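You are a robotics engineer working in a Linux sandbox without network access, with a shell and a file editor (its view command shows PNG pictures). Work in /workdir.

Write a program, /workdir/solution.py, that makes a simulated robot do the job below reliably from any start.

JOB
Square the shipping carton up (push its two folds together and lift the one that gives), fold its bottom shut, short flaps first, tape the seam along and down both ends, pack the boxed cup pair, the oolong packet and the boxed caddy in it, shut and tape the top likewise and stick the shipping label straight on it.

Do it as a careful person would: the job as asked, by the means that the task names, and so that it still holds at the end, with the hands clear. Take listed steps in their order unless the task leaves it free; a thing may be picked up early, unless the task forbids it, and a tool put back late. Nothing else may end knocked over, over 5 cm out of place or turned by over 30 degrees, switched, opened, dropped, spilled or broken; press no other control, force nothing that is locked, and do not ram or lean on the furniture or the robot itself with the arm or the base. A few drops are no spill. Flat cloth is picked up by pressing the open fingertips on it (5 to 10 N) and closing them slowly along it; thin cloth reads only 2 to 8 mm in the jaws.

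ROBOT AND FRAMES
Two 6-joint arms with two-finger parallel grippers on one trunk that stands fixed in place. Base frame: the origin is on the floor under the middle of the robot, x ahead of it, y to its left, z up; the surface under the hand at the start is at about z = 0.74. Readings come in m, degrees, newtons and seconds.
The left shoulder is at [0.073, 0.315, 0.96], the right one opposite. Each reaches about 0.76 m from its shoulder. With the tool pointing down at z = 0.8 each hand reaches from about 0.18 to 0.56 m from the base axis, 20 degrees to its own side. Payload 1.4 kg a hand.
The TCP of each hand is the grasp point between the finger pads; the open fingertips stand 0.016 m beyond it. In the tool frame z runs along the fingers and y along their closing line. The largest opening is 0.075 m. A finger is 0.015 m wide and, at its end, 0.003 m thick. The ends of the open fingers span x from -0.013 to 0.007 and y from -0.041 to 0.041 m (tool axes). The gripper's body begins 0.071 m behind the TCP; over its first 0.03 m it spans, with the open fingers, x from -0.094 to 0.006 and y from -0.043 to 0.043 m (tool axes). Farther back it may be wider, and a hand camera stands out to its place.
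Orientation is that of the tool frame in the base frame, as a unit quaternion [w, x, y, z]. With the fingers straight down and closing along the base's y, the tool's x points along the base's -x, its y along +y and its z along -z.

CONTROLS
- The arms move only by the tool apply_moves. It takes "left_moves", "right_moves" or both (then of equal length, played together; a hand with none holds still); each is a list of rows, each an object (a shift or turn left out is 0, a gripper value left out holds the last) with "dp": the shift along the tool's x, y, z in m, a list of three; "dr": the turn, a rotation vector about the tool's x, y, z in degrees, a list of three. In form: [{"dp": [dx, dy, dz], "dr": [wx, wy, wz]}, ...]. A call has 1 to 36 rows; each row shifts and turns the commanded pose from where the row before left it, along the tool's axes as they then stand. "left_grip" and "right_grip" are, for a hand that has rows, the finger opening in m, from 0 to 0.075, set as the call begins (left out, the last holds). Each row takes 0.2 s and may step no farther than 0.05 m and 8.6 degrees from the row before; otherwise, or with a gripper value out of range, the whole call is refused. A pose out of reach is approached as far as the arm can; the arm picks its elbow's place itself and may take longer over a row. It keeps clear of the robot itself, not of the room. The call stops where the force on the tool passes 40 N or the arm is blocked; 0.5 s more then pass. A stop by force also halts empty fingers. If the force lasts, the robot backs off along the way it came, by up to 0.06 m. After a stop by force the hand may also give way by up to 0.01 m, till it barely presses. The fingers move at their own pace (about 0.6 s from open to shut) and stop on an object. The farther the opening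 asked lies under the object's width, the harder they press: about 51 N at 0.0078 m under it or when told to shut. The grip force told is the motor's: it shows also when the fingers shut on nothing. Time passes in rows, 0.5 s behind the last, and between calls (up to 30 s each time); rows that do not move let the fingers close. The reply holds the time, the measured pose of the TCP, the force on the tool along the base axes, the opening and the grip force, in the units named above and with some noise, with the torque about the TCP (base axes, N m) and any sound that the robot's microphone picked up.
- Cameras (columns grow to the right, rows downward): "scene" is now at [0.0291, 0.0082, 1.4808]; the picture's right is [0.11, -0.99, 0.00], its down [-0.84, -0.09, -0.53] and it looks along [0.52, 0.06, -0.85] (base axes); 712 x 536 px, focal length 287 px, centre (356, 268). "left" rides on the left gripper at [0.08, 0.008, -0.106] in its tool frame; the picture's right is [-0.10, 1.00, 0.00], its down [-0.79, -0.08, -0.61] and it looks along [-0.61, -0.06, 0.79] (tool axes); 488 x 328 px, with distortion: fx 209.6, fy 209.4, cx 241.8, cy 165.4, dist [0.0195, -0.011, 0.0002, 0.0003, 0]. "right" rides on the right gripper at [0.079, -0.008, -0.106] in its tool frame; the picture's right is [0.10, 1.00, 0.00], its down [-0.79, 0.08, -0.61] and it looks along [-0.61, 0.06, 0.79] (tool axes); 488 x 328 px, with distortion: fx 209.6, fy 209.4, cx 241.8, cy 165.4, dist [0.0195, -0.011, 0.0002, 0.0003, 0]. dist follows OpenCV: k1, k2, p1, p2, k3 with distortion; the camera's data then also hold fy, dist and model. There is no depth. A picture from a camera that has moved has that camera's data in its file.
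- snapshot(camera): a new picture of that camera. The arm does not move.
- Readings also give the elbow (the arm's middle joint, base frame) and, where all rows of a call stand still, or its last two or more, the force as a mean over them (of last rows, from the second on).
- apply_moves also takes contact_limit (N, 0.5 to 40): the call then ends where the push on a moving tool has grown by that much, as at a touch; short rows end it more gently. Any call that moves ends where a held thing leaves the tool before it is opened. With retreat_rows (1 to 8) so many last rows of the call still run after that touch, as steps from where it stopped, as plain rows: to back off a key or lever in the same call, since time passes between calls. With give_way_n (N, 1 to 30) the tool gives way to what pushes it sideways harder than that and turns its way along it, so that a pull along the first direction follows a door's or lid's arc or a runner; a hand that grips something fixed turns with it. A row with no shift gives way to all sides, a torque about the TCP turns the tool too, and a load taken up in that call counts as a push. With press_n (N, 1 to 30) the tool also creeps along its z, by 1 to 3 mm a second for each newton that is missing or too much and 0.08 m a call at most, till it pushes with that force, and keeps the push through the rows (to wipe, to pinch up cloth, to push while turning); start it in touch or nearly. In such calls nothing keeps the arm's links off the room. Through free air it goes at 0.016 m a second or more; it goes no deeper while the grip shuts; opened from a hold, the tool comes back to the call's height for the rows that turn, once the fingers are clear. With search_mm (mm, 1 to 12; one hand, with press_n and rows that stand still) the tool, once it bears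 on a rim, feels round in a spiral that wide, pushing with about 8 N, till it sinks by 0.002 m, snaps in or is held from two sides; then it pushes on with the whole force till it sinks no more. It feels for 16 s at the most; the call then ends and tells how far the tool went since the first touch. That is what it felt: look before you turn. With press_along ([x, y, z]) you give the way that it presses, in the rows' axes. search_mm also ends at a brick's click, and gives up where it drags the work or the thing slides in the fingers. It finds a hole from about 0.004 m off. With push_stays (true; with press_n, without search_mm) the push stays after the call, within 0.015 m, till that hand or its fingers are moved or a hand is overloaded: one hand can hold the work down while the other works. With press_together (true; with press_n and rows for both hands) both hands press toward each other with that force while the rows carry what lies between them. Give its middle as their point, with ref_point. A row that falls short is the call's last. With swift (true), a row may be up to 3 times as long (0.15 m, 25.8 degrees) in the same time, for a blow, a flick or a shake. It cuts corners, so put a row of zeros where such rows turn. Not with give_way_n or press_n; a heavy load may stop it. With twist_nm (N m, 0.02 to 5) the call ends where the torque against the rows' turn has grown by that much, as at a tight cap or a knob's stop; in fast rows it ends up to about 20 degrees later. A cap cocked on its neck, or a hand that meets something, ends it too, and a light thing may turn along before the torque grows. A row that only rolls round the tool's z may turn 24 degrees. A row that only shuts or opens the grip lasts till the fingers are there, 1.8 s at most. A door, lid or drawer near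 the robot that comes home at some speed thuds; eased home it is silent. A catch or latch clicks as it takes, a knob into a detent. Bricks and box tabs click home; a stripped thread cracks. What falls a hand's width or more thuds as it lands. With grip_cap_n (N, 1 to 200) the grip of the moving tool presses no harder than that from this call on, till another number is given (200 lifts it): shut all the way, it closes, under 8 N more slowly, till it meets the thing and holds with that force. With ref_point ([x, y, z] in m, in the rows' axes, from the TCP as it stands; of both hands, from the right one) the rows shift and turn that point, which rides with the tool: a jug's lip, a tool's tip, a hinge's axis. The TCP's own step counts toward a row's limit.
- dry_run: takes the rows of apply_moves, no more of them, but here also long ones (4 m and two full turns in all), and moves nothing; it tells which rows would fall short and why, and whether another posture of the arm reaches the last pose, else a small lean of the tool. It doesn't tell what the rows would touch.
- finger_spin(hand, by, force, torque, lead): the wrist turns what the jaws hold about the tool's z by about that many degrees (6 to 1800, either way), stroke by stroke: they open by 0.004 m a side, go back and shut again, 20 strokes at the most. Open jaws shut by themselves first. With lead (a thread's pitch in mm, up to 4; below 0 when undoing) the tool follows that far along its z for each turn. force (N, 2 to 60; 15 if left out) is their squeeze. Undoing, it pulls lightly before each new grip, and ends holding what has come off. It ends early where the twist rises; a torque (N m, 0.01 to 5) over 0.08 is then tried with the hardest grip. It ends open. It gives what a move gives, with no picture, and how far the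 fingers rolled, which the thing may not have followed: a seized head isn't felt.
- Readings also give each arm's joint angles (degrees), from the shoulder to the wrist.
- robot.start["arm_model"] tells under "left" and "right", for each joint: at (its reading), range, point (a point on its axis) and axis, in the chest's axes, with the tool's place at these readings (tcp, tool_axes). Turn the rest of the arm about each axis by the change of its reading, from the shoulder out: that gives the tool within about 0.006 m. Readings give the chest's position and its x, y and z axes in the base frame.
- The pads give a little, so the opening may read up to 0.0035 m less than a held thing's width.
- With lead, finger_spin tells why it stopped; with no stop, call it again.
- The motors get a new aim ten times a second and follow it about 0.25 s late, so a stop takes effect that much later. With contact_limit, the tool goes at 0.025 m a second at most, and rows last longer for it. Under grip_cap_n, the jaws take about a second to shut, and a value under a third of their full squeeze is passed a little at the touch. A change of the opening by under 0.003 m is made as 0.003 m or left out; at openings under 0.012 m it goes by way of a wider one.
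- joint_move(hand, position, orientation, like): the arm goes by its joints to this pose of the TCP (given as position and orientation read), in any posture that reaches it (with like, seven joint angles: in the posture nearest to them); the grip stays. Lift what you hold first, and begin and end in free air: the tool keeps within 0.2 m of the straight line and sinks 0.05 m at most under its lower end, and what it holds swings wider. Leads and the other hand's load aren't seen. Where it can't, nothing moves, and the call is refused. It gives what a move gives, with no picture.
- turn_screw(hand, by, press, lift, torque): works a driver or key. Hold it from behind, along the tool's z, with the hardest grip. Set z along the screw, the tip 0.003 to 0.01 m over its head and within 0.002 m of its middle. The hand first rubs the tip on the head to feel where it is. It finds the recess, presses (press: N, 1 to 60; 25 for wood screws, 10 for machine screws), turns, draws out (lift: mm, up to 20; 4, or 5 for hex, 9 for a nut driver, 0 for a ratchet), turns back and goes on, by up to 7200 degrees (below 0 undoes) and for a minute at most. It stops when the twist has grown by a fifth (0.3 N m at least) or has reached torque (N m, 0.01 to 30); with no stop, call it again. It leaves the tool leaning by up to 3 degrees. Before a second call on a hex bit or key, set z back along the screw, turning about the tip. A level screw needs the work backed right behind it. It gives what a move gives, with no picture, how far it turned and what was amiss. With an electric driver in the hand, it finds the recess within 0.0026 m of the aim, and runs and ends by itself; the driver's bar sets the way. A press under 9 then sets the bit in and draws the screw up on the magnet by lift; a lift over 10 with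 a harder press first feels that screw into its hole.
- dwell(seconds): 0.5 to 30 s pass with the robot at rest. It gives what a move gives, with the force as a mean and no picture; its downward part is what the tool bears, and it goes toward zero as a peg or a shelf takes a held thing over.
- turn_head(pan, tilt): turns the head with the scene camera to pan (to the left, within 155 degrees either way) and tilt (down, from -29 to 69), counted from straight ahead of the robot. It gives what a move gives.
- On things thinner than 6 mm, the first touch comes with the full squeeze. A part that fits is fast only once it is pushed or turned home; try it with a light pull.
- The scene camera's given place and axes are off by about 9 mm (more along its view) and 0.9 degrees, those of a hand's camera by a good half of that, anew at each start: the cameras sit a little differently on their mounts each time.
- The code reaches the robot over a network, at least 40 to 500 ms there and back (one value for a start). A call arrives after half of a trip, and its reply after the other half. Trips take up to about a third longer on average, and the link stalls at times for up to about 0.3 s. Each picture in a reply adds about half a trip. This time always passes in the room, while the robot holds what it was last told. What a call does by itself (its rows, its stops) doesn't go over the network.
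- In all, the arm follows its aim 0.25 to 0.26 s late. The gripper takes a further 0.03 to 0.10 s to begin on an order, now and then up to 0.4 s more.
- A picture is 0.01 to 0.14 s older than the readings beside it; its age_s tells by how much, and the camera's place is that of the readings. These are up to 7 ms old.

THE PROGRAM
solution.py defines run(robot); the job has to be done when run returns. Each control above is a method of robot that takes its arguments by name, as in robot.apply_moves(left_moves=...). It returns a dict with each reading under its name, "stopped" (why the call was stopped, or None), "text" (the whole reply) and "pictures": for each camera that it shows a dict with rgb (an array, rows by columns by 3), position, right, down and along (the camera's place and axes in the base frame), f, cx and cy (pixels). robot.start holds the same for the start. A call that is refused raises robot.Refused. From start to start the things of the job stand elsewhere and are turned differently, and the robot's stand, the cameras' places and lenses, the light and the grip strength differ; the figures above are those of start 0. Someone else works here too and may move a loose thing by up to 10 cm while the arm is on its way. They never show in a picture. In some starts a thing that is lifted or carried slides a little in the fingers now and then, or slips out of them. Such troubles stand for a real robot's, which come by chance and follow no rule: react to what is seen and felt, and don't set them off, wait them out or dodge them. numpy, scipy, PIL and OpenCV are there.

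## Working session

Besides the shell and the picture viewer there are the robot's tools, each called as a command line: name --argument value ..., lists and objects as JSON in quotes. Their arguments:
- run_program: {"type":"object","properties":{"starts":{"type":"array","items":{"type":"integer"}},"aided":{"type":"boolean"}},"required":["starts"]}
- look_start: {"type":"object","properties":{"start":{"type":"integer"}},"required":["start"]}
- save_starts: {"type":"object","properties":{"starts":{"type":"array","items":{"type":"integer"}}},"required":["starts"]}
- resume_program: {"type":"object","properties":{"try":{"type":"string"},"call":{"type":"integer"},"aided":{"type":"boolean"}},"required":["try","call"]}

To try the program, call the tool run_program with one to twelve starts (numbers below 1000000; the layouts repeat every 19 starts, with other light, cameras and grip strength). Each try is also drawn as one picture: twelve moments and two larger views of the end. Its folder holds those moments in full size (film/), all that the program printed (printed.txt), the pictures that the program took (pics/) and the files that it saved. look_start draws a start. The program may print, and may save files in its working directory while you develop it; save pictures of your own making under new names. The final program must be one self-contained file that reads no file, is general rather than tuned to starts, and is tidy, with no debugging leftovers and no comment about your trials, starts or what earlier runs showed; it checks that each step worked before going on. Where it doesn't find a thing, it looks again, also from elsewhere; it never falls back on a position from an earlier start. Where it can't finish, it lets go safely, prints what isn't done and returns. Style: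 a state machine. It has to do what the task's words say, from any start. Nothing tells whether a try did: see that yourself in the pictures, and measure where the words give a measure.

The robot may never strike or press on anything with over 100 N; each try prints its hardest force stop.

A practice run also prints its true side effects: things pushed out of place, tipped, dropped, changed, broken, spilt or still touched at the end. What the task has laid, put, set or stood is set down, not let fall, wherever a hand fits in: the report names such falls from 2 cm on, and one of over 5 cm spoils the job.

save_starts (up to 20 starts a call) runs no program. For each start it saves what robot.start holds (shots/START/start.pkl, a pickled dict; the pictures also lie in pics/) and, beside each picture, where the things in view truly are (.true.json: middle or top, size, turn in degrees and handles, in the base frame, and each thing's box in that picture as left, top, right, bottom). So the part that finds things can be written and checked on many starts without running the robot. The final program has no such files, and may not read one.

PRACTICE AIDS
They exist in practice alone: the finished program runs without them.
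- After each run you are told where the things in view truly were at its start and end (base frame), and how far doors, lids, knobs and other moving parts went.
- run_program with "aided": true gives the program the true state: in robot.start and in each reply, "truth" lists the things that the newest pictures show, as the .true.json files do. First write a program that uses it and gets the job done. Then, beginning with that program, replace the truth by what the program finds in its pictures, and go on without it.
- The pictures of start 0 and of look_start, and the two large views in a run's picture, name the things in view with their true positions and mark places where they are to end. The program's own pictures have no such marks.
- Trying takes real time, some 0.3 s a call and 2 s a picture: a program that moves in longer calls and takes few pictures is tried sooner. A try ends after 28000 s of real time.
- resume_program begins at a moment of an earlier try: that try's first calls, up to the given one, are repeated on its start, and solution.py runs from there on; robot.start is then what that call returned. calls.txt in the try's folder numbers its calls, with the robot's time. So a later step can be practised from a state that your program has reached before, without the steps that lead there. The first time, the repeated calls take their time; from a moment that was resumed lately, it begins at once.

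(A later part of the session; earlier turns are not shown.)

```bash
cd /workdir && cat src/p6* src/p7*
```

```text
# ---------------------------------------------------------------- hand poses for the work
# Most are given in the carton's deck frame: y along the seam to the left, x away from the robot, z up,
# with the origin in the middle at the height of the upper short flaps' hinges.

HINGE = Carton.WALL - Carton.BOARD             # from the carton's middle to those hinges
END = Carton.U + Carton.BOARD                  # from its middle to the outside of an end wall
LID = .0053                                    # from those hinges to the top of the shut carton
# the height of the carton's middle after 0 to 3 quarter turns: lying, bottom up, lying, upright
MIDDLE = TABLE + vec(.0735, .12, .0735, .0505)


def mirrored(x, y, z):
    """A vector for the left hand, and its mirror image for the right."""
    return {h: vec(x, SIDE[h] * y, z) for h in HANDS}


def pressing(arm, F, lift=0.):
    """Fingertips on the flat carton, whose middle is at F."""
    place = F[0] + F[1] @ (-.02, .11 * arm.side, .004 + lift)
    way = heading(place - arm.base[0])
    return arm.nearest(lambda turn, tilt: tips(place, pointing(way + turn, 8 + tilt)), (6, 3))


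def clamping(arm, F, out=0., lift=0., splay=22):
    """Fingertips against an end wall from above, to slide the standing carton."""
    s = arm.side
    tilt = np.interp(-s * heading(F[1][:, 0]), (-60, 0, 60), (0, 20, 38))
    return arm.nearest(lambda i, j: on(F, tips((0, s * (END + .001 + out), lift - .025),
                                               Ry(-tilt - i) @ Rx(-s * (splay + j)) @ DOWN)), (3, 1))


SPLAY, SPIN = 60, (-60, 44)                    # fingers 60 degrees from upright spin this far for a quarter turn


def spinning(hand, F, spin, out=0., lift=0.):
    """Fingertips against an end wall at F; the carton rolls with them as the hands spin."""
    s = SIDE[hand]
    return on(F, tips((0, s * (END + out), lift), Ry(-20) @ Rx(-s * SPLAY) @ DOWN @ Rz(-s * spin)))


def stop_pose(wall, lift=0., out=0.):
    """The left fingertips on the table at the left fold; wall is the frame of the long wall that lies on the table."""
    return on(wall, tips((0, Carton.U + .002 + out, .0022 + lift), Rx(-48) @ DOWN))


def at_fold(wall, angle, radius, point, lift=0.):
    """A point of the right hand at the fold that rises; far from the robot, the hand also leans forward."""
    lean = 22 * ramp(wall[0][0], .36, .46) * ramp(angle, 45, 120)
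    return on(wall, tips((0, -Carton.U - radius * cos(angle), Carton.BOARD + radius * sin(angle) + lift),
                         Ry(-lean) @ Rx(np.interp(angle, (25, 70, 108, 130), (54, 42, 42, 30))) @ DOWN, point))


def nudging(wall, angle, out=0., lift=0.):
    """The upper edge of the shut fingertips at that fold."""
    return at_fold(wall, angle, 2 * Carton.V + out, TIP + (0, .003, 0), lift)


def fork(wall, angle, back=0.):
    """The fold between the open fingers."""
    return at_fold(wall, angle, 2 * Carton.V + .004, vec(-.003, 0, np.interp(angle, (90, 118), (.004, .008)) + back))


def end_on(hand, roll, dip, forward):
    """The tool pointing in along the seam, its camera below and rolled toward the robot."""
    s = SIDE[hand]
    z = Rz(s * forward) @ Rx(s * dip) @ (0, -s, 0)
    camera = -vec(sin(roll), 0, cos(roll))
    x = unit(camera - z * (camera @ z))
    return np.column_stack([x, np.cross(z, x), z])


def blade(hand, x, y, z, roll=15, width=0., back=.04):
    """The straight edge of the lower finger, some way back from its tip, on a short flap."""
    R = end_on(hand, roll, 20, 5)
    return tips((x, SIDE[hand] * y, z), R, vec(.006, -np.sign(R[2, 1]) * (width / 2 + .003 + .2 * back), .016 - back))


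def on_flap(side, bend, y, radius, off):
    """A point just outside the far (1) or near (-1) long flap."""
    return side * (.072 - radius * sin(bend) + off * cos(bend)), y, .004 + radius * cos(bend) + off * sin(bend) / 2


def near_flap(hand, bend):
    s = SIDE[hand]
    return tips(on_flap(-1, bend, -s * .01, .056, .004), Ry(-35) @ Rx(-s * 25) @ DOWN)


def far_flap(hand, bend, y=.06):
    return tips(on_flap(1, bend, SIDE[hand] * y, .06, np.interp(bend, (0, 50), (.014, .006))), end_on(hand, 40, 25, 10),
                vec(.004, 0, .016))


def spreading(arm, F, bend, lift=0.):
    """The fingertips inside a long flap: the left ones inside the far flap, the right ones inside the near one."""
    s = arm.side
    return arm.nearest(lambda i, j: on(F, tips(on_flap(s, bend, 0, .055 + lift, -.016 if s > 0 else -.009),
                                               Ry(-15 - 15 * s - i) @ Rx(-s * (45 + j)) @ DOWN)), (2, 2))


# The gun is held from the far side for taping; the wrist reaches that grip only if the gun lies turned to the right.
TAPING_GRIP = vec(-.197, .033, -.006), Ry(-10) @ Rz(180) @ DOWN
UPRIGHT = vec([0, 0, -1], [0, -1, 0], [-1, 0, 0])


def roller(y, z, lean=0):
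    """The gun's pose with its roller in the plane of the seam, and its handle leaning to the left."""
    return vec(0, y, z), Rx(-lean) @ UPRIGHT


def bridging(z):
    """The open left fingers across the seam."""
    return tips((0, .055, z), pointing(-90, 38))


def holding_down(z):
    """The left fingertips on the far flap, beside the gun's way."""
    return tips((.054, 0, z), pointing(-143, 55))


def from_above(good, turn, tilt, aside=0., rise=.002):
    """A grip on a good, in its frame; it may be set aside toward the camera."""
    return vec(-aside * cos(turn), -aside * sin(turn), good.fixed_parts[0][:, 2].max() + rise), pointing(turn, tilt)


def on_top(good, R, lift=0.):
    """The shut fingertips on the middle of a good."""
    return tips(good.pose[0] + (0, 0, good.fixed_parts[0][:, 2].max() + lift), R)


def pinching(azimuth, pitch):
    """Fingers that close up and down, with the camera on their left."""
    return Rz(azimuth) @ Ry(pitch) @ vec([0, 0, 1], [1, 0, 0], [0, 1, 0])


LABEL_X = -.036
HANGING = inverse(tips((-.038, 0, 0), pinching(0, -10)))      # the pinched label in the tool's frame


def laying(angle, y=0., z=0.):
    """The right hand with the label, whose free end rests on the carton."""
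    return tips((LABEL_X, .05 - .087 * cos(angle) + y, LID + .002 + .087 * sin(angle) + z), pinching(90, 28))


def rubbing(y, z):
    return tips((LABEL_X, y, LID + z), pointing(-90, 25))


# For each good: its place along the seam and above the carton's floor; the hand's azimuth, tilt and shift along it.
PACKING = {'boxed cup pair': (.04, 0, -90, -10, .017), 'oolong packet': (.04, .038, -90, -10, 0),
           'boxed caddy': (-.063, 0, 90, -12, 0)}

# ---------------------------------------------------------------- planning
# A plan is judged by its needs.  Each is a dict of poses by hand that the arms must take at once, a thing that their
# links must then keep clear of, an array of balls that must be free, a number, or further needs with a room of their
# own.  Its ease is 0 if it only just works and 1 if it has good margins.

EASIEST = 1.3
SITES = [(x, y) for x in np.arange(.3, .56, .015) for y in np.arange(-.2, .19, .015)]


def carton_pose(site, turns):
    return on(raised(site, MIDDLE[turns]), (np.zeros(3), Ry(90 * turns - 90)))


def packing_grips(name, good):
    """The grips that leave room for the hand inside the carton."""
    return [from_above(good, turn, *PACKING[name][3:], .005) for turn in range(0, 360, 90 if name == 'boxed caddy' else 180)]


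def plain_grips(name, thing):
    """Grips by which a thing can be moved over the table, each with a cost."""
    if name == 'tape gun':
        return [(.004 * abs(tilt - 15) + 2 * abs(along + .22), (vec(along, .033, -.006), pointing(0, tilt)))
                for tilt in range(-25, 36, 10) for along in (-.228, -.21, -.195)]
    return [(.004 * abs(tilt), from_above(thing, turn, tilt)) for tilt in range(-18, 55, 9)
            for turn in range(0, 360, 90 if name == 'boxed caddy' else 180)]


class Planner:
    """Chooses places and poses that the arms reach well and without touching anything."""

    def __init__(self, eyes, bench):
        self.arms, self.eyes, self.bench = eyes.arms, eyes, bench

    def moment(self, poses, room, width, work):
        """The ease of poses that the arms take at once, and the balls that cover the arms then."""
        ease, groups = 9, []
        for h, pose in poses.items():
            q, margin = self.arms[h].ik(pose)
            if margin < 0:
                return margin / 6, []
            groups.append(np.vstack(self.arms[h].ball_groups(q, width)))
            ease = min(ease, margin / 6, room.gap(groups[-1]) / .02, BODY.gap(groups[-1][5:]) / .012)
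            if work:
                ease = min(ease, work.gap(groups[-1][:11]) / .01)
        if len(groups) == 2:
            ease = min(ease, ball_gap(groups[0][:11], groups[1]) / .015, ball_gap(groups[0], groups[1][:11]) / .015)
        return ease, groups

    def judge(self, needs, room, width=.03, floor=-9):
        """The ease of a plan (or of as much of it as shows it to be below floor), and the space that it takes."""
        least, space, work = EASIEST, [], None
        for need in needs:
            if isinstance(need, Thing):
                work = Room(need.boxes())
                continue
            if isinstance(need, dict):
                (ease, balls), work = self.moment(need, room, width, work), None
            elif isinstance(need, np.ndarray):
                ease, balls = min(room.gap(need), BODY.gap(need)) / .015, [need]
                ease -= ease < 0
            elif isinstance(need, tuple):
                ease, *balls = self.judge(*need, width, floor)
            else:
                ease, balls = need, []
            least, space = min(least, ease, .7 + .3 * ease), space + balls
            if least <= floor:
                break
        return least, np.vstack(space or [np.zeros((0, 4))])

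    def choose(self, options, needs, room, width=.03, penalty=None):
        """The best of the options (cost, choice), and its ease."""
        best = -9, None, -9
        for cost, choice in sorted(options, key=lambda option: option[0]):
            if EASIEST - cost <= best[0]:
                break
            floor = best[0] + cost
            ease, space = self.judge(needs(choice), room, width, floor)
            if ease > floor and (worth := ease - cost - (penalty(space) if penalty else 0)) > best[0]:
                best = worth, choice, ease
        return best[1:]

    def footing(self, points):
        """How safely points lie over the table."""
        return self.bench.inside[cells(points)].min() / .02

    def in_the_way(self, space):
        """The goods on the table that lie in some space."""
        return [name for name in GOODS if self.bench.things[name] and Room(self.bench.things[name].boxes()).gap(space) < .02]

    def site(self, needs, here, yaws, movable=GOODS):
        """The best place for the carton: near where it is, with a heading early in yaws, and with few goods to move."""
        options = [(.1 + .03 * k + .7 * math.hypot(x - here[0][0], y - here[0][1]), frame(x, y, yaw))
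                   for k, yaw in enumerate(yaws) for x, y in SITES]
        return self.choose(options, needs, self.bench.room('carton', *movable), penalty=lambda space: .1 * len(self.in_the_way(space)))

    def grip(self, hand, name, grips, *places, room=None):
        """The best of some grips (cost, grip) on a thing where it lies and at further places."""
        pose = self.bench.things[name].pose

        def needs(grip):
            yield from ({hand: raised(on(F, grip), lift)} for F in (pose, *places) for lift in (0, .06))
            for turn in (-4, 4) * (name in GOODS):
                yield .2 + self.arms[hand].ik(raised(on(on(pose, frame(0, 0, turn)), grip), .06))[1] / 8

        return self.choose(grips, needs, room or self.bench.room(name), .075 if name in GOODS else .05)

    def plain_grip(self, hand, name, *places):
        """A grip by which a thing can be moved, and its ease; if need be, one for which the carton has to make way."""
        grips = plain_grips(name, self.bench.things[name])
        grip, ease = self.grip(hand, name, grips, *places)
        return (grip, ease) if ease > .2 else self.grip(hand, name, grips, *places, room=self.bench.room(name, 'carton'))

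    def packing_grip(self, name, room=None):
        return self.grip('left', name, [(0, grip) for grip in packing_grips(name, self.bench.things[name])], room=room)

    def parking(self, name, grip, keep_free):
        """A place to which a grip can bring a good, if possible one from which it can be packed."""
        good, room = self.bench.things[name], self.bench.room(name)
        dots, packing = good.dots(), packing_grips(name, good)

        def needs(F):
            body = placed(F, dots)
            yield self.footing(body) - .3
            yield body + (0, 0, 0, .004)
            yield from ({'left': raised(on(F, grip), lift)} for lift in (0, .06))
            yield Room(good.at(F).boxes()).gap(keep_free) / .03
            yield max(.6, *(self.judge([{'left': raised(on(F, g), lift)} for lift in (0, .06)], room, .075)[0] for g in packing))

        options = [(.6 * math.hypot(x - .33, y - .55), frame(x, y, yaw, good.pose[0][2])) for x in np.arange(.24, .6, .02)
                   for y in np.arange(.04, .6, .02) for yaw in range(0, 360, 30)]
        place, ease = self.choose(options, needs, room, .075)
        if ease < 0:
            raise Setback(f'there is no room to set the {name} down')
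        return place

    def dragging(self, name, keep_free):
        """The hand's direction and the shift by which a good can be drawn to where it is easy to grip, or None for the shift."""
        good, room = self.bench.things[name], self.bench.room(name)
        dots, grips, best = good.dots(), plain_grips(name, good), (.1, None, None)
        start = min(room.gap(placed(good.pose, dots)), BODY.gap(placed(good.pose, dots)))

        def touching(R, pose):
            return [{'left': on_top(good.at(pose), R, lift)} for lift in (0, .03)]

        def needs(shift):
            F = shifted(good.pose, shift)
            yield self.footing(placed(F, dots))
            for between in blend(good.pose, F, 4):
                yield (room.gap(placed(between, dots)) - min(start - .008, .004)) / .015
            yield from touching(R, F)
            yield self.choose(grips, lambda grip: [{'left': raised(on(F, grip), lift)} for lift in (0, .06)], room, .075)[1]
            yield max(.7, Room(good.at(F).boxes()).gap(keep_free) / .03)

        shifts = [(3 * math.hypot(x, y), vec(x, y, 0)) for x in np.arange(-.14, .13, .02) for y in np.arange(-.12, .13, .02)
                  if math.hypot(x, y) > .025]
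        for azimuths in ((-20, 0, 20, 40), (-100, -80, -60, -40), (60, 80, 100)):
            R, ease = self.choose([(.004 * tilt, pointing(azimuth, tilt)) for azimuth in azimuths for tilt in range(0, 51, 10)],
                                  lambda R: touching(R, good.pose), room, 0)
            if ease > best[0]:
                shift, further = self.choose(shifts, needs, room, 0)
                best = max(best, (min(ease, further), R, shift), key=lambda option: option[0])
            if best[0] > .6:
                break
        return best[1:]

    def gun_rests(self):
        """Places out of the carton's way where the gun can be taken by the taping grip, best first, each with its ease."""
        gun = self.bench.things['tape gun']
        (grip, _), dots = self.plain_grip('right', 'tape gun'), gun.dots()

        def needs(F):
            yield self.footing(on(F, frame(-.115, .045, 0))[0][None]) - (.5 if F is gun.pose else 1)
            for g in (TAPING_GRIP,) if F is gun.pose else (TAPING_GRIP, grip):
                yield from ({'right': raised(on(F, g), lift)} for lift in (0, .07))
            yield EASIEST if F is gun.pose else placed(F, dots)

        def cost(F):
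            return 5 * (placed(F, dots)[:, :2] @ (.6, 1)).max() + .25 * (F is not gun.pose)

        groups = [[on(frame(x, y, yaw, gun.pose[0][2]), frame(*-TAPING_GRIP[0][:2], 0)) for x in np.arange(.26, .5, .015)
                   for y in np.arange(-.42, -.15, .01)] for yaw in range(-85, -35, 7)]
        room = self.bench.room('tape gun')
        rests = [self.choose([(cost(F), F) for F in group], needs, room, .05) for group in groups + [[gun.pose]]]
        return sorted([(F, ease) for F, ease in rests if ease > -.1], key=lambda rest: cost(rest[0]) - rest[1])

    def viewpoint(self, hand, target, azimuth, elevation=30, distance=.28, **beside):
        """A pose from which a hand's camera sees a target from about the given direction, beside the other hand."""
        options = [(.012 * abs(turn) + .015 * abs(rise) + 2 * abs(further) + .002 * abs(roll),
                    (Rz(azimuth + turn) @ Ry(-elevation - rise) @ (distance + further, 0, 0), roll))
                   for turn in range(-60, 61, 15) for rise in range(-10, 41, 10) for further in (-.04, 0, .05)
                   for roll in (-60, -30, 0, 30, 60)]

        def pose_of(choice):
            return on(looking(target + choice[0], target, choice[1], 12), inverse(self.eyes.mount[hand]))

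        def needs(choice):
            yield {hand: pose_of(choice)}
            for h, pose in beside.items():
                yield ball_gap(*[self.arms[k].balls(self.arms[k].ik(p)[0]) for k, p in ((h, pose), (hand, pose_of(choice)))]) / .03

        return pose_of(self.choose(options, needs, self.bench.room() + [TABLE_TOP], .08)[0])
```

```bash
cd /workdir && cat src/p8*
```

```text
# ---------------------------------------------------------------- looking and handling

FOOTPRINT = vec(*itertools.product((-.075, .075), (-.1, .1), (0,), (0,)))
GUN_DOTS, UPWARD = Gun(frame(0, 0, 0)).dots(), vec(0, 0, 1)


class Worker:
    """Keeps track of the things of the job, and moves them about."""

    def __init__(self, robot):
        self.arms = Arms(robot)
        self.eyes = Eyes(robot, self.arms)
        self.bench = self.plan = self.gun_rest = None
        self.held = {}                         # by hand: a thing, and the tool's pose in its frame
        self.taken = {}                        # by hand: that pose before anything slid
        self.lost = set()                      # things that have to be searched for

    @property
    def carton(self):
        return self.bench.things['carton']

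    @property
    def turns(self):
        """The quarter turns by which the carton has been rolled."""
        return round(heading(self.carton.pose[1][2, ::2]) / 90) % 4

    @property
    def site(self):
        return frame(*self.carton.pose[0][:2], self.carton.yaw)

    def deck(self, site=None, turns=None):
        return raised(site or self.site, MIDDLE[turns or self.turns] + HINGE)

    def expect(self, pose, shape=None):
        self.bench.things['carton'] = self.carton.at(pose, shape)

    def carton_room(self, site):
        """The carton as an obstacle, were it slid to a site."""
        return Room(self.carton.at(on(site, on(inverse(self.site), self.carton.pose))).boxes())

    def travel(self, goals, grip=None):
        self.arms.travel(goals, self.bench.room(), grip)

    def park(self, *hands):
        self.arms.park(self.bench.room(), hands or HANDS)

    # ---- looking

    def views(self, *hands):
        return [self.eyes.look(name) for name in ('scene', *hands)]

    def watch(self, target, elevation=30, azimuth=120):
        """Views of a place from the head and from both sides."""
        poses = {}
        for h in HANDS:
            poses[h] = self.plan.viewpoint(h, target, self.carton.yaw + azimuth * SIDE[h], elevation, **poses)
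        self.travel(poses)
        return self.views(*HANDS)

    def others(self, name):
        return self.bench.others(name) + [self.in_hand(h) for h in self.held if self.held[h][0].name != name]

    def see(self, name, views, doubt=1):
        """Measure a thing where it is expected.  False if the views show that it is not there."""
        thing = self.bench.things[name]
        found = fit(thing, views, doubt * thing.on_table(10, 5), self.others(name), .018 * doubt)
        if found.seen >= 20 and found.match >= .45:
            self.bench.things[name] = found
        return found.seen < 20 or found.match >= .45

    def find(self, name):
        """Search for a thing, from the head and then from either hand."""
        thing = self.bench.things[name]
        for camera in ('scene', *HANDS):
            if camera in HANDS:
                self.travel({camera: self.plan.viewpoint(camera, thing.pose[0], 150 * SIDE[camera], 55, .35)})
            view = self.eyes.look(camera)
            found = None if name == 'carton' else self.bench.search(name, view)
            if found := found or find_near(thing.variants(), view, self.others(name)):
                self.bench.things[name] = found
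                self.lost.discard(name)
            if camera in HANDS:
                self.park(camera)
            if found:
                return
        raise Setback(f'the {name} is nowhere to be seen')

    def look_round(self):
        """With the arms drawn back, see where all loose things are."""
        self.park()
        views = self.views()
        for name in ('carton', 'tape gun', *GOODS):
            if self.bench.things[name] and (name in self.lost or not self.see(name, views)):
                self.find(name)

    def approach(self, name, poses_of, grip):
        """Bring hands near a thing, and make sure that it is still there."""
        self.travel(poses_of(), grip)
        before = self.bench.things[name].pose[0]
        if not self.see(name, self.views(*grip)) or np.linalg.norm(self.bench.things[name].pose[0] - before) > .018:
            self.lost.add(name)
            raise Mishap(f'the {name} is not where it was')
        self.arms.go(poses_of())
        self.arms.settle(*grip)

    # ---- things in one hand

    def in_hand(self, hand):
        thing, grip = self.held[hand]
        return thing.at(on(self.arms[hand].pose, inverse(grip)))

    def hold(self, hand, thing, grip):
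        self.held[hand], self.arms[hand].load = (thing, grip), placed(inverse(grip), thing.dots())

    def let_go(self, hand, pose):
        thing, _ = self.held.pop(hand)
        self.bench.things[thing.name] = thing.at(pose)
        self.arms[hand].load, self.arms[hand].weight, self.arms[hand].point = None, 0., TIP

    def lose(self, hand):
        """The thing is no longer in the hand; it will be looked for below."""
        now, height = self.in_hand(hand), self.held[hand][0].pose[0][2]
        self.lost.add(now.name)
        self.let_go(hand, frame(*now.pose[0][:2], now.yaw, height))

    def check_hold(self, hand, *cameras):
        """Make sure that a hand still holds its thing, and measure how."""
        (thing, grip), arm = self.held[hand], self.arms[hand]
        if arm.width < (.04 if thing.name in GOODS else .008):
            self.lose(hand)
            self.arms.move(hand, grip=arm.width + .02, rows=2)
            raise Mishap(f'the {thing.name} is not in the hand')
        views = self.views(hand, *cameras)
        carried = Thing(thing.name, thing.tint, arm.pose, thing.at(inverse(grip)).solids())
        found = fit_held(carried, views, () if thing.name in GOODS else self.others(thing.name))
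        if found.seen >= 20 and found.match >= .45:
            self.hold(hand, thing, on(grip, on(inverse(found.pose), arm.pose)))

    def take(self, hand, name, grip):
        arms, things, soft = self.arms, self.bench.things, name in GOODS
        self.approach(name, lambda: {hand: raised(on(things[name].pose, grip), .055)}, {hand: .075 if soft else .05})
        thing, pose = things[name], on(things[name].pose, grip)
        if not arms.move(hand, pose, step=.01):
            raise Setback(f'the hand was stopped over the {name}')
        arms.settle(hand)
        arms.move(hand, grip=0, rows=5, grip_cap_n=15 if soft else 200)
        self.taken[hand] = on(inverse(thing.pose), arms[hand].pose)
        self.hold(hand, thing, self.taken[hand])
        things[name], arms[hand].weight = None, 1 if soft else 4.5
        arms.move(hand, raised(pose, .03))
        self.check_hold(hand)

    def setting(self, hand, place):
        """The tool's pose that sets its thing down, and how far the thing hangs lower, which the table will undo."""
        pose = on(place, (self.held[hand][1][0], self.taken[hand][1]))
        return pose, max(0, placed(place, self.held[hand][0].dots())[:, 2].min() - placed(pose, self.arms[hand].load)[:, 2].min())

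    def put(self, hand, place):
        """Set the held thing down at a place."""
        arms, thing = self.arms, self.held[hand][0]
        pose, droop = self.setting(hand, place)
        self.travel({hand: raised(pose, droop + .03)})
        self.check_hold(hand)
        pose, droop = self.setting(hand, place)
        arms.move(hand, raised(pose, droop + .02))
        arms.settle(hand)
        arms.move(hand, pose, step=.005)
        self.let_go(hand, place)
        arms.move(hand, grip=min(.075, arms[hand].width + (.014 if thing.name in GOODS else .03)), rows=3)
        arms.move(hand, raised(pose, .06))
        if not self.see(thing.name, self.views(hand)):
            self.lost.add(thing.name)

    def carry(self, hand, name, grip, place):
        """Move a thing to a place, after sliding the carton off if it stands in the arm's way."""
        arm, start = self.arms[hand], self.bench.things[name].pose
        space = np.vstack([balls for F in (start, place) for lift in (0, .06)
                           for balls in arm.ball_groups(arm.ik(raised(on(F, grip), lift))[0], .075 if name in GOODS else .05)])
        if self.carton_room(self.site).gap(space) < .002:
            site, ease = self.plan.site(self.sliding(lambda F: [self.carton_room(F).gap(space) / .02]), self.site, [self.carton.yaw], ())
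            if ease < 0:
                raise Setback(f'the carton stands too near to the {name}')
            self.slide(site)
        self.take(hand, name, grip)
        self.put(hand, place)

    def move_gun(self, place):
        grip, ease = self.plan.plain_grip('right', 'tape gun', place)
        if ease < -1:
            raise Setback('there is no room to take the tape gun')
        self.carry('right', 'tape gun', grip, place)

    def stage_gun(self, needs, yaws):
        """Lay the gun where it can be taken for taping, and where it leaves room for some needs."""
        things, best = self.bench.things, (-9, None)
        gun = things['tape gun']
        for rest, ease in self.plan.gun_rests():
            things['tape gun'] = gun.at(rest)
            ease = min(ease + .3, self.plan.site(self.sliding(needs), self.site, yaws)[1]) + .15 * (rest is gun.pose)
            things['tape gun'] = gun
            if ease > best[0] + .05:
                best = ease, rest
            if ease >= .6:
                break
        if best[1] is None:
            raise Setback('there is no room to take the tape gun')
        if best[1] is not gun.pose:
            self.move_gun(best[1])
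        self.gun_rest = best[1]

    def gun_moved(self):
        gun = self.bench.things['tape gun']
        return self.gun_rest is None or abs(placed(gun.pose, GUN_DOTS) - placed(self.gun_rest, GUN_DOTS)).max() > .03

    def drag(self, name, keep_free):
        """With the shut fingertips on its top, draw a good to where it is easier to grip.  False if there is no way to."""
        arms, good = self.arms, self.bench.things[name]
        R, shift = self.plan.dragging(name, keep_free)
        if shift is None:
            return False
        self.approach(name, lambda: {'left': on_top(self.bench.things[name], R, .025)}, {'left': 0})
        start, way = on_top(self.bench.things[name], R, -.002), unit(shift)
        arms.move('left', start, step=.007)
        arms.move('left', rows=3, push=-5 * UPWARD)
        arms.move('left', rows=2, push=4 * way - 5 * UPWARD)
        arms.move('left', shifted(start, shift + .006 * way), step=.006)
        arms.move('left', raised(arms['left'].aim, .04), push=np.zeros(3))
        self.bench.things[name] = good.at(shifted(good.pose, shift))
        self.look_round()
        return True

    def move_aside(self, name, keep_free):
        for drags in range(4):
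            grip, ease = self.plan.plain_grip('left', name)
            if ease >= .35 or drags == 3 or not self.drag(name, keep_free):
                break
        if ease < 0:
            raise Setback(f'there is no room to take the {name}')
        self.carry('left', name, grip, self.plan.parking(name, grip, keep_free))

    def clear(self, needs):
        """Move the goods out of the space that a plan takes."""
        _, space = self.plan.judge(needs, self.bench.room('carton', *GOODS))
        for name in sorted(self.plan.in_the_way(space), key=lambda name: -self.plan.plain_grip('left', name)[1]):
            self.move_aside(name, space)

    # ---- the carton in both hands

    def holds(self, site, out=0., lift=0.):
        """Where the fingertips take the carton to slide it."""
        if self.carton.flat:
            return {h: pressing(self.arms[h], raised(site, TABLE + .004), lift) for h in HANDS}
        if self.carton.limp and self.turns % 2 == 0:
            return {h: clamping(self.arms[h], raised(site, TABLE + .055), out, lift, 35) for h in HANDS}
        standing_open = self.carton.shape[1 if self.turns == 1 else 5] < 45
        return {h: clamping(self.arms[h], self.deck(site), out, lift, 35 if standing_open else 22) for h in HANDS}

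    def close_in(self, poses_of):
        """Bring both hands' fingertips to the end walls; on an open tube they are staggered so that their push squares it."""
        stagger = .007 * self.carton.limp * self.carton.pose[1][:, 0]
        for out in (.008, 0):
            self.arms.go({h: shifted(pose, -SIDE[h] * stagger / 2) for h, pose in poses_of(out).items()}, step=.006)
            if out and self.carton.limp:
                self.arms.settle(*HANDS)

    def sliding(self, needs):
        """Some needs, with those of sliding the carton to where they are met."""
        here, dots = self.site, placed(on(inverse(self.site), self.carton.pose), self.carton.dots())

        def with_slide(site):
            yield self.plan.footing(placed(site, FOOTPRINT))
            yield from needs(site)
            for F in blend(here, site, 2)[::-1]:
                yield placed(F, dots)
                yield self.holds(F)
            yield self.holds(site, .02, .02)
            for turn in (-3, 3):
                yield from needs(on(site, frame(0, 0, turn)))
        return with_slide

    def slide(self, site):
        arms, flat = self.arms, self.carton.flat

        def pushes(F, force):
            return {h: -force * UPWARD if flat else F[1] @ (0, -SIDE[h] * force, 0) for h in HANDS}

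        self.approach('carton', lambda: self.holds(self.site, .02, .02), dict.fromkeys(HANDS, 0))
        here, stance = self.site, on(inverse(self.site), self.carton.pose)
        self.close_in(lambda out: self.holds(here, out))
        arms.stay(push=pushes(here, 5))
        way = blend(here, site, steps(here, site, .06, 15))
        for F in way:
            arms.go(self.holds(F), push=pushes(F, 5), hold=int(F is way[-1]))
        lag = {h: (arms[h].aim[0] - arms[h].pose[0]) * (1, 1, 0) for h in HANDS}
        arms.go({h: shifted(arms[h].aim, np.clip(lag[h], -.015, .015)) for h in HANDS}, rows=3)
        arms.go(self.holds(site), rows=2, push=pushes(site, 0))
        arms.go(self.holds(site, .02, .02), self.holds(site, .03, .05))
        self.expect(on(site, stance))

    def prepare(self, needs, yaws):
        """Bring the carton to a place where some needs are met, with one of some headings, and clear that place."""
        for enough in (.8, .4, .2, .1, -9):
            self.look_round()
            if enough == .8 and self.gun_moved():
                self.stage_gun(needs, yaws)
            ease = self.plan.judge(needs(self.site), self.bench.room('carton', *GOODS))[0]
            if min(abs(self.carton.yaw - yaw) for yaw in yaws) > 9 or self.plan.footing(placed(self.site, FOOTPRINT)) < -1:
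                ease = -9
            if ease >= enough:
                break
            site, best = self.plan.site(self.sliding(needs), self.site, yaws)
            if best < ease + .2:
                break
            self.clear(itertools.chain(self.sliding(needs)(site), [self.holds(self.site, .02, .02)]))
            self.slide(site)
        if ease < -.2:
            raise Setback('there is no room for this work')
        self.clear(needs(self.site))

    def spindle(self, site, height, spin, out=0.):
        return {h: spinning(h, raised(site, height), spin, out) for h in HANDS}

    def span(self):
        """The distance between the two hands' fingertips."""
        return np.linalg.norm(np.subtract(*[arm.pose[0] + arm.pose[1] @ TIP for arm in self.arms.arm.values()]))

    def gripping(self, site, turns=None, way=1):
        """The needs of taking the carton up to roll it."""
        return [self.spindle(site, MIDDLE[turns or self.turns], SPIN[way < 0], out) for out in (0, .025)]

    def rolling(self, way):
        """For stages of a quarter turn: the hands' spin, a height that keeps the carton just off the table, and its corners."""
        corners = np.vstack(self.carton.parts())
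        for share in np.linspace(0, 1, 7):
            points = np.vstack([corners @ Ry(90 * (self.turns + way * np.clip(share + d, 0, 1)) - 90).T for d in (-.12, 0, .12)])
            yield np.interp(share, (0, 1), SPIN[::way]), TABLE + .014 - points[:, 2].min(), np.pad(points, ((0, 0), (0, 1)))

    def roll(self, then, yaws, way=1):
        """Give the carton a quarter turn about its length, and set it down where it suits the needs that come next."""
        self.prepare(lambda site: self.gripping(site, way=way), (0, 10, -10, 20, -20))
        arms, here, stages = self.arms, self.site, list(self.rolling(way))
        (first, last), low, high = SPIN[::way], MIDDLE[self.turns], MIDDLE[self.turns + way]
        force = 5 if self.carton.limp else 7

        def needs(F):
            yield self.plan.footing(placed(F, FOOTPRINT))
            yield from (self.spindle(F, height, spin) for spin, height, _ in stages[::3])
            yield from (self.spindle(F, high, last, out) for out in (0, .025))
            yield np.vstack([placed(raised(F, height), points) for _, height, points in stages[::2]])
            yield placed(raised(blend(here, F, 2)[0], stages[0][1]), stages[0][2])

        def pushes(F, force):
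            return {h: F[1] @ (0, -SIDE[h] * force, 0) for h in HANDS}

        site, ease = self.plan.site(lambda F: itertools.chain(needs(F), then(F)), here, yaws)
        if ease < .5:
            site, _ = self.plan.site(needs, here, (0, 10, -10))
        self.clear(needs(site))
        self.approach('carton', lambda: self.spindle(self.site, low, first, .022), dict.fromkeys(HANDS, 0))
        self.close_in(lambda out: self.spindle(self.site, low, first, out))
        arms.stay(push=pushes(self.site, force))
        width, poses = self.span(), [self.spindle(site, height, spin) for spin, height, _ in stages]
        for leg in ([self.spindle(self.site, stages[0][1], first), poses[0]], poses[1:3], poses[3:5], poses[5:]):
            arms.go(*leg, push=pushes(site, force))
            if self.span() < width - .014:
                break
        else:
            arms.go(self.spindle(site, high, last), step=.006)
        arms.stay(push=pushes(site, 0))
        arms.go({h: shifted(arms[h].aim, site[1] @ v) for h, v in mirrored(0, .03, 0).items()})
        goal = self.turns + way
        self.expect(carton_pose(site, goal))
        if not self.see('carton', self.watch(self.carton.pose[0]), 1.5):
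            self.find_fallen(site)
        if self.turns != goal:
            raise Mishap('the carton has not rolled as it should')

    def find_fallen(self, site):
        """Look for the carton on each side that it may have come to lie on.  An open tube shears toward flat as it falls."""
        self.park()
        limp, view = self.carton.limp, self.eyes.look()
        shape = np.r_[78 if limp else 90, self.carton.shape[1:]]
        guesses = [self.carton.at(carton_pose(site, turns), shape) for turns in range(3 if limp else 4)]
        self.bench.things['carton'] = find_near(guesses, view, self.others('carton')) or self.carton
        if limp and self.turns != 1 and self.carton.shape[0] > 90:
            self.expect(carton_pose(self.site, 2 - self.turns), np.r_[180 - self.carton.shape[0], np.zeros(8)])
```

```bash
cd /workdir && sed -n 1,330p src/p9*
```

```text
# ---------------------------------------------------------------- the job

# The roller's way for taping: place along the seam, height, lean of the gun, push along the seam and downward, step.
TAIL = -.044
TAPE_ON = ((-.1145, TAIL, 0, 0, 0, .006), (-.1145, TAIL, 0, 5, 0, .006), (-.1145, -.018, 0, 4.5, 0, .006),
           (-.1145, .003, 0, 2.5, 0, .005), (-.11, .016, 0, 1, 0, .005), (-.09, .022, 0, 0, 0, .005),
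           (-.088, .0175, 0, 0, 7, .006), (-.05, .0175, 2, 0, 8, .008), (-.015, .0175, 5, 0, 8, .008))
TAPE_OFF = ((.02, .0175, 18, 0, 7, .008), (.05, .0175, 30, 0, 7, .008), (.08, .0175, 42, 0, 7, .008),
            (.092, .0175, 45, 0, 6, .004), (.105, .0175, 48, 0, 3, .004), (.118, .014, 50, 0, 1, .005), (.124, .002, 52, 0, 0, .005),
            (.1145, 0, 54, -4, 0, .006), (.1145, -.012, 54, -4.5, 0, .005), (.1145, TAIL, 54, -4.5, 0, .006))


class Job(Worker):
    """The state machine.  Each state is a method that returns the next state, or raises Setback to be tried again."""

    TRIES = 4
    STEPS = {'survey': 'finding the things', 'square': 'squaring the carton', 'fold_bottom': 'folding the bottom',
             'tape_bottom': 'taping the bottom', 'pack': 'packing', 'fold_top': 'folding the top',
             'tape_top': 'taping the top', 'label': 'labelling', 'tidy': 'putting the tape gun back'}

    def __init__(self, robot):
        super().__init__(robot)
        self.state, self.setbacks = 'survey', collections.Counter()
        self.gun_home, self.jammed = None, False
        self.packed = {}

    def run(self):
        while self.state != 'done':
            try:
                self.put_back()
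                self.state = getattr(self, self.state)()
            except Exception as trouble:
                print(f'{self.STEPS[self.state]}: {trouble}')
                self.setbacks[self.state] += getattr(trouble, 'weight', 1)
                self.back_off(trouble)
                if self.setbacks[self.state] >= self.TRIES:
                    return self.give_up()
        print('the carton is packed, taped and labelled')

    def attempt(self, step, *arguments, **options):
        with contextlib.suppress(Setback, self.arms.robot.Refused):
            step(*arguments, **options)

    def back_off(self, trouble):
        """Stop pushing and draw the hands back a little."""
        for h, arm in self.arms.arm.items():
            if h in self.held and arm.load is None:
                self.lose(h)
            place, R = arm.aim
            self.attempt(self.arms.move, h, push=np.zeros(3), rows=2)
            self.attempt(self.arms.move, h, (place - .02 * R[:, 2] + .04 * UPWARD, R))
        if not isinstance(trouble, Mishap):
            self.lost.add('carton')

    def put_back(self):
        """Set down what the hands still hold, where it was taken."""
        for h, (thing, _) in list(self.held.items()):
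            self.attempt(self.park, OTHER[h])
            self.put(h, thing.pose)

    def give_up(self):
        self.attempt(self.put_back)
        for h, (thing, _) in list(self.held.items()):
            now = self.in_hand(h)
            pose, _ = self.setting(h, frame(*now.pose[0][:2], now.yaw, thing.pose[0][2]))
            self.attempt(self.arms.move, h, pose, contact_limit=12)
            self.let_go(h, now.pose)
            self.attempt(self.arms.move, h, grip=.075, rows=3)
        if self.bench:
            if self.state != 'tidy':
                self.attempt(self.tidy)
            self.attempt(self.park)
        print('not done:', ', '.join(list(self.STEPS.values())[list(self.STEPS).index(self.state):]))

    def survey(self):
        self.bench = Bench(self.eyes, *self.eyes.calibrate())
        self.plan = Planner(self.eyes, self.bench)
        self.gun_home = self.bench.things['tape gun'].pose
        return 'square'

    # ---- squaring

    def lower_wall(self, site):
        return on(site, frame(0, Carton.V * cos(self.carton.shape[0]), 0, TABLE))

    def squaring(self, site):
        wall = self.lower_wall(site)
        yield {'left': stop_pose(wall, .02, .008), 'right': nudging(wall, 2, .012)}
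        yield {'left': stop_pose(wall), 'right': fork(wall, 90)}
        yield {'left': stop_pose(wall, .012, .029)}
        yield {'right': fork(wall, 140)}
        yield from (self.spindle(wall, MIDDLE[0] - TABLE, SPIN[0], out) for out in (0, .025))
        yield placed(wall, vec(*[(x, .11 + z, z + .01, .01) for x in np.linspace(-.12, .12, 7) for z in (0, .045, .09)]))

    def square(self):
        self.look_round()
        if self.carton.shape[0] < 86:
            if self.carton.flat:
                self.prepare(self.squaring, (0, 8, -8, 16))
                self.raise_walls(self.pop_open(), 60)
            else:
                self.raise_walls(self.take_fold(), self.carton.shape[0])
            if not self.see('carton', self.watch(self.carton.pose[0]), 2):
                self.find('carton')
        if not 86 - 2 * self.setbacks['square'] <= self.carton.shape[0] < 102:
            raise Setback('the carton is not square')
        return 'fold_bottom'

    def squeeze(self, wall, angle, right, force, **how):
        """Bring the right hand to a pose, while both hands push the folds toward each other."""
        push = force * wall[1] @ unit((0, Carton.U + Carton.V * cos(angle), -Carton.V * sin(angle)))
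        self.arms.go({'left': stop_pose(wall), 'right': right}, rows=3,
                     push={'left': (*-push[:2] * max(0, 1 - 3 / force), -8), 'right': push}, **how)

    def meet_folds(self, higher):
        """Set the left fingertips on the table at the flat carton, and push it against them with the right ones.

        The carton only gives if it is pushed at the height of its creases, and it rocks if the right fold is pushed down.
        Gives the frame of the lower long wall as each hand has felt it.
        """
        arms = self.arms

        def beside(lift):
            wall = self.lower_wall(self.site)
            return {'left': stop_pose(wall, lift, .004), 'right': nudging(wall, 2, .012, lift + higher)}

        def felt(hand, pose):
            return shifted(wall, arms[hand].pose[0] - pose[0])

        self.approach('carton', lambda: beside(.025), dict.fromkeys(HANDS, 0))
        wall = self.lower_wall(self.site)
        arms.go(beside(0), step=.006)
        arms.move('left', rows=3, push=-7 * UPWARD)
        gap, off = (arms['left'].pose[0] - stop_pose(wall)[0]) @ wall[1][:, 1], np.zeros(3)
        for attempt in range(4):
            if attempt:
                arms.move('right', shifted(nudging(wall, 2, .012, higher), -off))
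            arms.move('right', shifted(nudging(wall, 2, .002, higher), -off), step=.0025)
            error = arms['right'].pose[0] - nudging(wall, 2, .002, higher)[0]
            off += error
            if abs(error[2]) < .001:
                break
        pose = shifted(nudging(wall, 2, -gap - .001, higher), -off)
        arms.move('right', pose, step=.002)
        arms.go({'left': arms['left'].aim, 'right': pose}, rows=4, push={'left': wall[1] @ (0, -3, -7), 'right': wall[1] @ (0, 6, .5)})
        return {'left': felt('left', stop_pose(wall)), 'right': felt('right', nudging(wall, 2))}

    def pop_open(self):
        """Squeeze the flat carton's folds and lift the right one.  Gives the frame of the wall that stays on the table."""
        felt = self.meet_folds((.002, .0005, .0035)[round(self.setbacks['square']) % 3])
        if np.linalg.norm(felt['left'][0] - felt['right'][0]) > .016:
            raise Setback('the fingertips have missed the folds')

        def lift(*stages):
            for angle, force in stages:
                self.squeeze(felt['left'], angle, nudging(felt['right'], angle), force)

        lift((8, 10))
        flat = self.span()
        lift((8, 14), (9, 17), (14, 14), (22, 12), (32, 10))
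        if not .006 < flat - self.span() < .026:
            lift((20, 6), (8, 4), (2, 2))
            raise Setback('the carton has not opened')
        lift((45, 6), (60, 4))
        return felt['left']

    def take_fold(self):
        """Take a half open carton by its folds.  Gives the frame of the wall that lies on the table."""
        def beside(back):
            wall, angle = self.lower_wall(self.site), self.carton.shape[0]
            return {'left': stop_pose(wall, back / 2, .004), 'right': fork(wall, angle, back)}

        self.approach('carton', lambda: beside(.04), {'left': 0, 'right': .035})
        self.arms.go(beside(0), step=.007)
        return self.lower_wall(self.site)

    def raise_walls(self, wall, start):
        """With the upper fold between the right fingers, bend the walls beyond square and ease them back."""
        arms = self.arms
        for angle, force in ((45, 6), (60, 4), (75, 3), (90, 3), (110, 2)):
            if angle > start:
                self.squeeze(wall, angle, fork(wall, angle), force, grip={'right': .035})
        arms.go({'left': stop_pose(wall, .012, .029), 'right': fork(wall, 118)}, push={'left': np.zeros(3), 'right': -5 * UPWARD})
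        arms.move('left', on(wall, tips((0, .215, .137), Ry(-18) @ Rx(-25) @ DOWN)), step=.025)
        arms.move('right', *[fork(wall, a) for a in np.linspace(118, 136, 5)], push=-3 * UPWARD)
        arms.wait(1.5 if start < 75 else .5)
        arms.move('right', *[fork(wall, a) for a in np.linspace(130, 88, 6)], push=np.zeros(3))
        arms.move('right', fork(wall, 88, .05))
        self.expect(carton_pose(frame(*wall[0][:2], heading(wall[1][:, 0])), 0), [88] + [0] * 8)

    # ---- folding

    def folding(self, site):
        turns = 3 if self.carton.taped else 1
        deck, (first, second) = self.deck(site, turns), HANDS if turns == 1 else HANDS[::-1]
        for poses in ({first: blade(first, -.022, .14, .058, 10, .075, 0), second: blade(second, -.018, .14, .058, 15, 0, 0)},
                      {first: blade(first, -.022, .1, 0, 15, .075), second: blade(second, .034, .1, 0)},
                      {first: blade(first, -.022, .1, 0, 66, .024)}, {first: near_flap(first, 5)},
                      {first: near_flap(first, 91), second: far_flap(second, -15, .13)}, {second: far_flap(second, 86)}):
            yield {h: on(deck, pose) for h, pose in poses.items()}
        yield placed(deck, FOOTPRINT + (0, 0, Carton.FLAP, .01))
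        yield .6 + self.arms[first].leeway(self.arms[first].ik(on(deck, near_flap(first, 91)))[0], -14 * UPWARD) / .02

    def fold_bottom(self):
        if self.turns == 0 and self.carton.shape[0] < 72:
            return 'square'
        if self.turns != 1:
            self.roll(self.folding, (0, 8, -8), 1 - self.turns)
        if self.carton.limp and self.carton.shape[0] < 82:
            self.slide(self.site)
        self.fold_flaps(*HANDS)
        return 'tape_bottom'

    def fold_top(self):
        self.fold_flaps(*HANDS[::-1])
        return 'tape_top'

    def bend_flaps(self, left, right, far, near):
        end = self.turns // 2
        self.bench.things['carton'] = self.carton.folded(end, left, right, *((near, far) if end else (far, near)))

    def fold_flaps(self, first, second):
        """Fold both short flaps in, then the near long flap, then the far one."""
        arms = self.arms
        self.prepare(self.folding, (0, 8, -8))
        bends = self.carton.shape[1:].reshape(2, 4)[self.turns // 2]
        if bends.max() < 30 and (self.jammed or bends[2:].max() > 3.5):
            self.spread_flaps()

        def blades(y, z, roll=10, back=0.):
            return {first: on(self.deck(), blade(first, -.022, y, z, roll, .075, back)),
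                    second: on(self.deck(), blade(second, -.018, y, z, 15, 0, back))}

        self.approach('carton', lambda: blades(.135, .058), {first: .075, second: 0})
        deck = self.deck()
        inward = {h: deck[1] @ v for h, v in mirrored(0, -2, -1).items()}
        for way in (((.1, .058), (.08, .055)), ((.07, .051), (.055, .037))):
            arms.go(*[blades(*place) for place in way], step=.01, push=inward)
            if max(np.linalg.norm((arms[h].pose[0] - arms[h].aim[0])[:2]) for h in HANDS) > .022:
                arms.go(blades(.135, .06), push=dict.fromkeys(HANDS, np.zeros(3)))
                self.jammed = True
                raise Setback('the short flaps have jammed')
        arms.go(blades(.052, .012), blades(.1, 0, 15, .04), step=.01, push=dict.fromkeys(HANDS, -8 * UPWARD))

        # The second hand changes to the far side of its flap, to make room for the near long flap.
        for places, push in ((((-.018, .06, .035, 0), (.008, .075, .055, 0), (.034, .07, .052, 0)), 0),
                             (((.034, .055, .03, 0), (.034, .1, 0, .04)), -8)):
            arms.move(second, *[on(deck, blade(second, x, y, z, back=back)) for x, y, z, back in places], push=push * UPWARD)

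        # The first hand rolls, so that its upper finger leans the near long flap over its short flap, and leaves.
        for roll, width in ((30, .067), (45, .05), (58, .034), (66, .024)):
            arms.move(first, on(deck, blade(first, -.022, .1, 0, roll, width)), rows=3, grip=width)
        arms.wait(4)
        arms.go({first: on(deck, blade(first, -.027, .1, .003, 35, .07)), second: arms[second].aim}, rows=3, grip={first: .07},
                push={first: np.zeros(3), second: -12 * UPWARD})
        arms.move(first, *[on(deck, blade(first, -.027, y, z, 30, .07)) for y, z in ((.12, .02), (.165, .045))])
        self.bend_flaps(95, 95, 0, 27)

        arms.travel({first: on(deck, near_flap(first, 0))}, self.bench.room(), {first: 0})
        arms.settle(first)
        self.push_flap(first, -1, lambda bend: on(deck, near_flap(first, bend)), 25, 76)
        away = [shifted(arms[second].aim, deck[1] @ (x, SIDE[second] * y, z)) for x, y, z in ((.005, .01, .03), (.01, .07, .07))]
        arms.move(second, *away, push=np.zeros(3))
        arms.move(first, on(deck, near_flap(first, 91)), step=.01, push=-12 * UPWARD)
        self.bend_flaps(90, 90, 0, 90)

        self.see('carton', self.views(second))
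        deck = self.deck()
        arms.move(second, *[on(deck, far_flap(second, -15, y)) for y in (.13, .06)], step=.02)
        arms.settle(second)
        self.push_flap(second, 1, lambda bend: on(deck, far_flap(second, bend)), 0, 86)
        arms.wait(8)
        arms.go(*[{first: on(deck, near_flap(first, bend)), second: on(deck, far_flap(second, bend))} for bend in (70, 45, 30)],
                push=dict.fromkeys(HANDS, np.zeros(3)))
        arms.go({h: shifted(arms[h].aim, deck[1] @ v) for h, v in mirrored(0, .08, .03).items()}, step=.025)
        self.bend_flaps(88, 88, 52, 52)
        if not self.see('carton', self.watch(deck[0])):
            raise Setback('the flaps are not folded in')

    def spread_flaps(self):
        """Bend both long flaps outward, so that the short ones pass between them."""
        arms, self.jammed = self.arms, False

        def inside(bend, lift=0.):
            return {h: spreading(arms[h], self.deck(), bend, lift) for h in HANDS}

        self.approach('carton', lambda: inside(20, .05), dict.fromkeys(HANDS, 0))
        arms.go(inside(20), step=.008)
        for force in (2, 4, 6, 8):
            outward = {h: SIDE[h] * self.deck()[1][:, 0] for h in HANDS}
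            arms.go(inside(-14), step=.006, rows=3, push={h: force * outward[h] for h in HANDS})
            if sum((arms[h].aim[0] - arms[h].pose[0]) @ outward[h] for h in HANDS) < .003:
                break
        arms.go(inside(15), push=dict.fromkeys(HANDS, np.zeros(3)))
        arms.go(inside(15, .06))

    def push_flap(self, hand, side, pose_at, bend, end):
        """Push the near (-1) or far (1) long flap in, no harder than needed, while the other hand holds the carton."""
        arms, other, axes = self.arms, OTHER[hand], self.deck()[1]
        arms.move(hand, pose_at(bend), step=.008)
        anchor, force, aim, bends = arms[other].pose[0], 6, bend, np.arange(-10, 100, 2.)
        arc = vec(*[pose_at(b)[0] for b in bends])
        for _ in range(14):
            aim = max(aim, min(bend + 14, end + 6))
            push = force * vec(-side * cos(bend + 8), 0, -sin(bend + 8))
            arms.go({hand: pose_at(aim), other: arms[other].aim}, step=.006, rows=2,
                    push={hand: axes @ push, other: axes @ (-1.1 * push[0], 0, -14)})
            if np.linalg.norm(arms[other].pose[0] - anchor) > .035:
                raise Setback('the carton has slid from under the hand')
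            place = arms[hand].pose[0] - (arms[other].pose[0] - anchor) * (.5, .5, 0)
            bend = bends[np.linalg.norm(((place - arc) @ axes)[:, ::2], axis=1).argmin()]
            if bend >= end:
                return
            force = np.clip(force + np.clip((aim - bend - 3) / 4, -1.5, 2), 4, 15)

    # ---- taping

    def taping(self, site):
        deck, gun, arm = self.deck(site), self.bench.things['tape gun'], self.arms['right']

        def with_gun():
            for left, places in ((holding_down(0), ((.1145, TAIL, 54), (.124, .002, 52), (.105, .0175, 48), (.15, -.04, 35))),
                                 (bridging(0), ((-.15, 0, 3), (-.132, TAIL, 0), (-.015, .0175, 5)))):
                for place in places:
                    F = on(deck, roller(*place))
                    yield from (Gun(F), {'left': on(deck, left), 'right': on(F, TAPING_GRIP)}, placed(F, GUN_DOTS))
            yield {'left': on(deck, bridging(.075))}
            yield {'right': on(on(deck, roller(.16, .05, 20)), TAPING_GRIP)}
```

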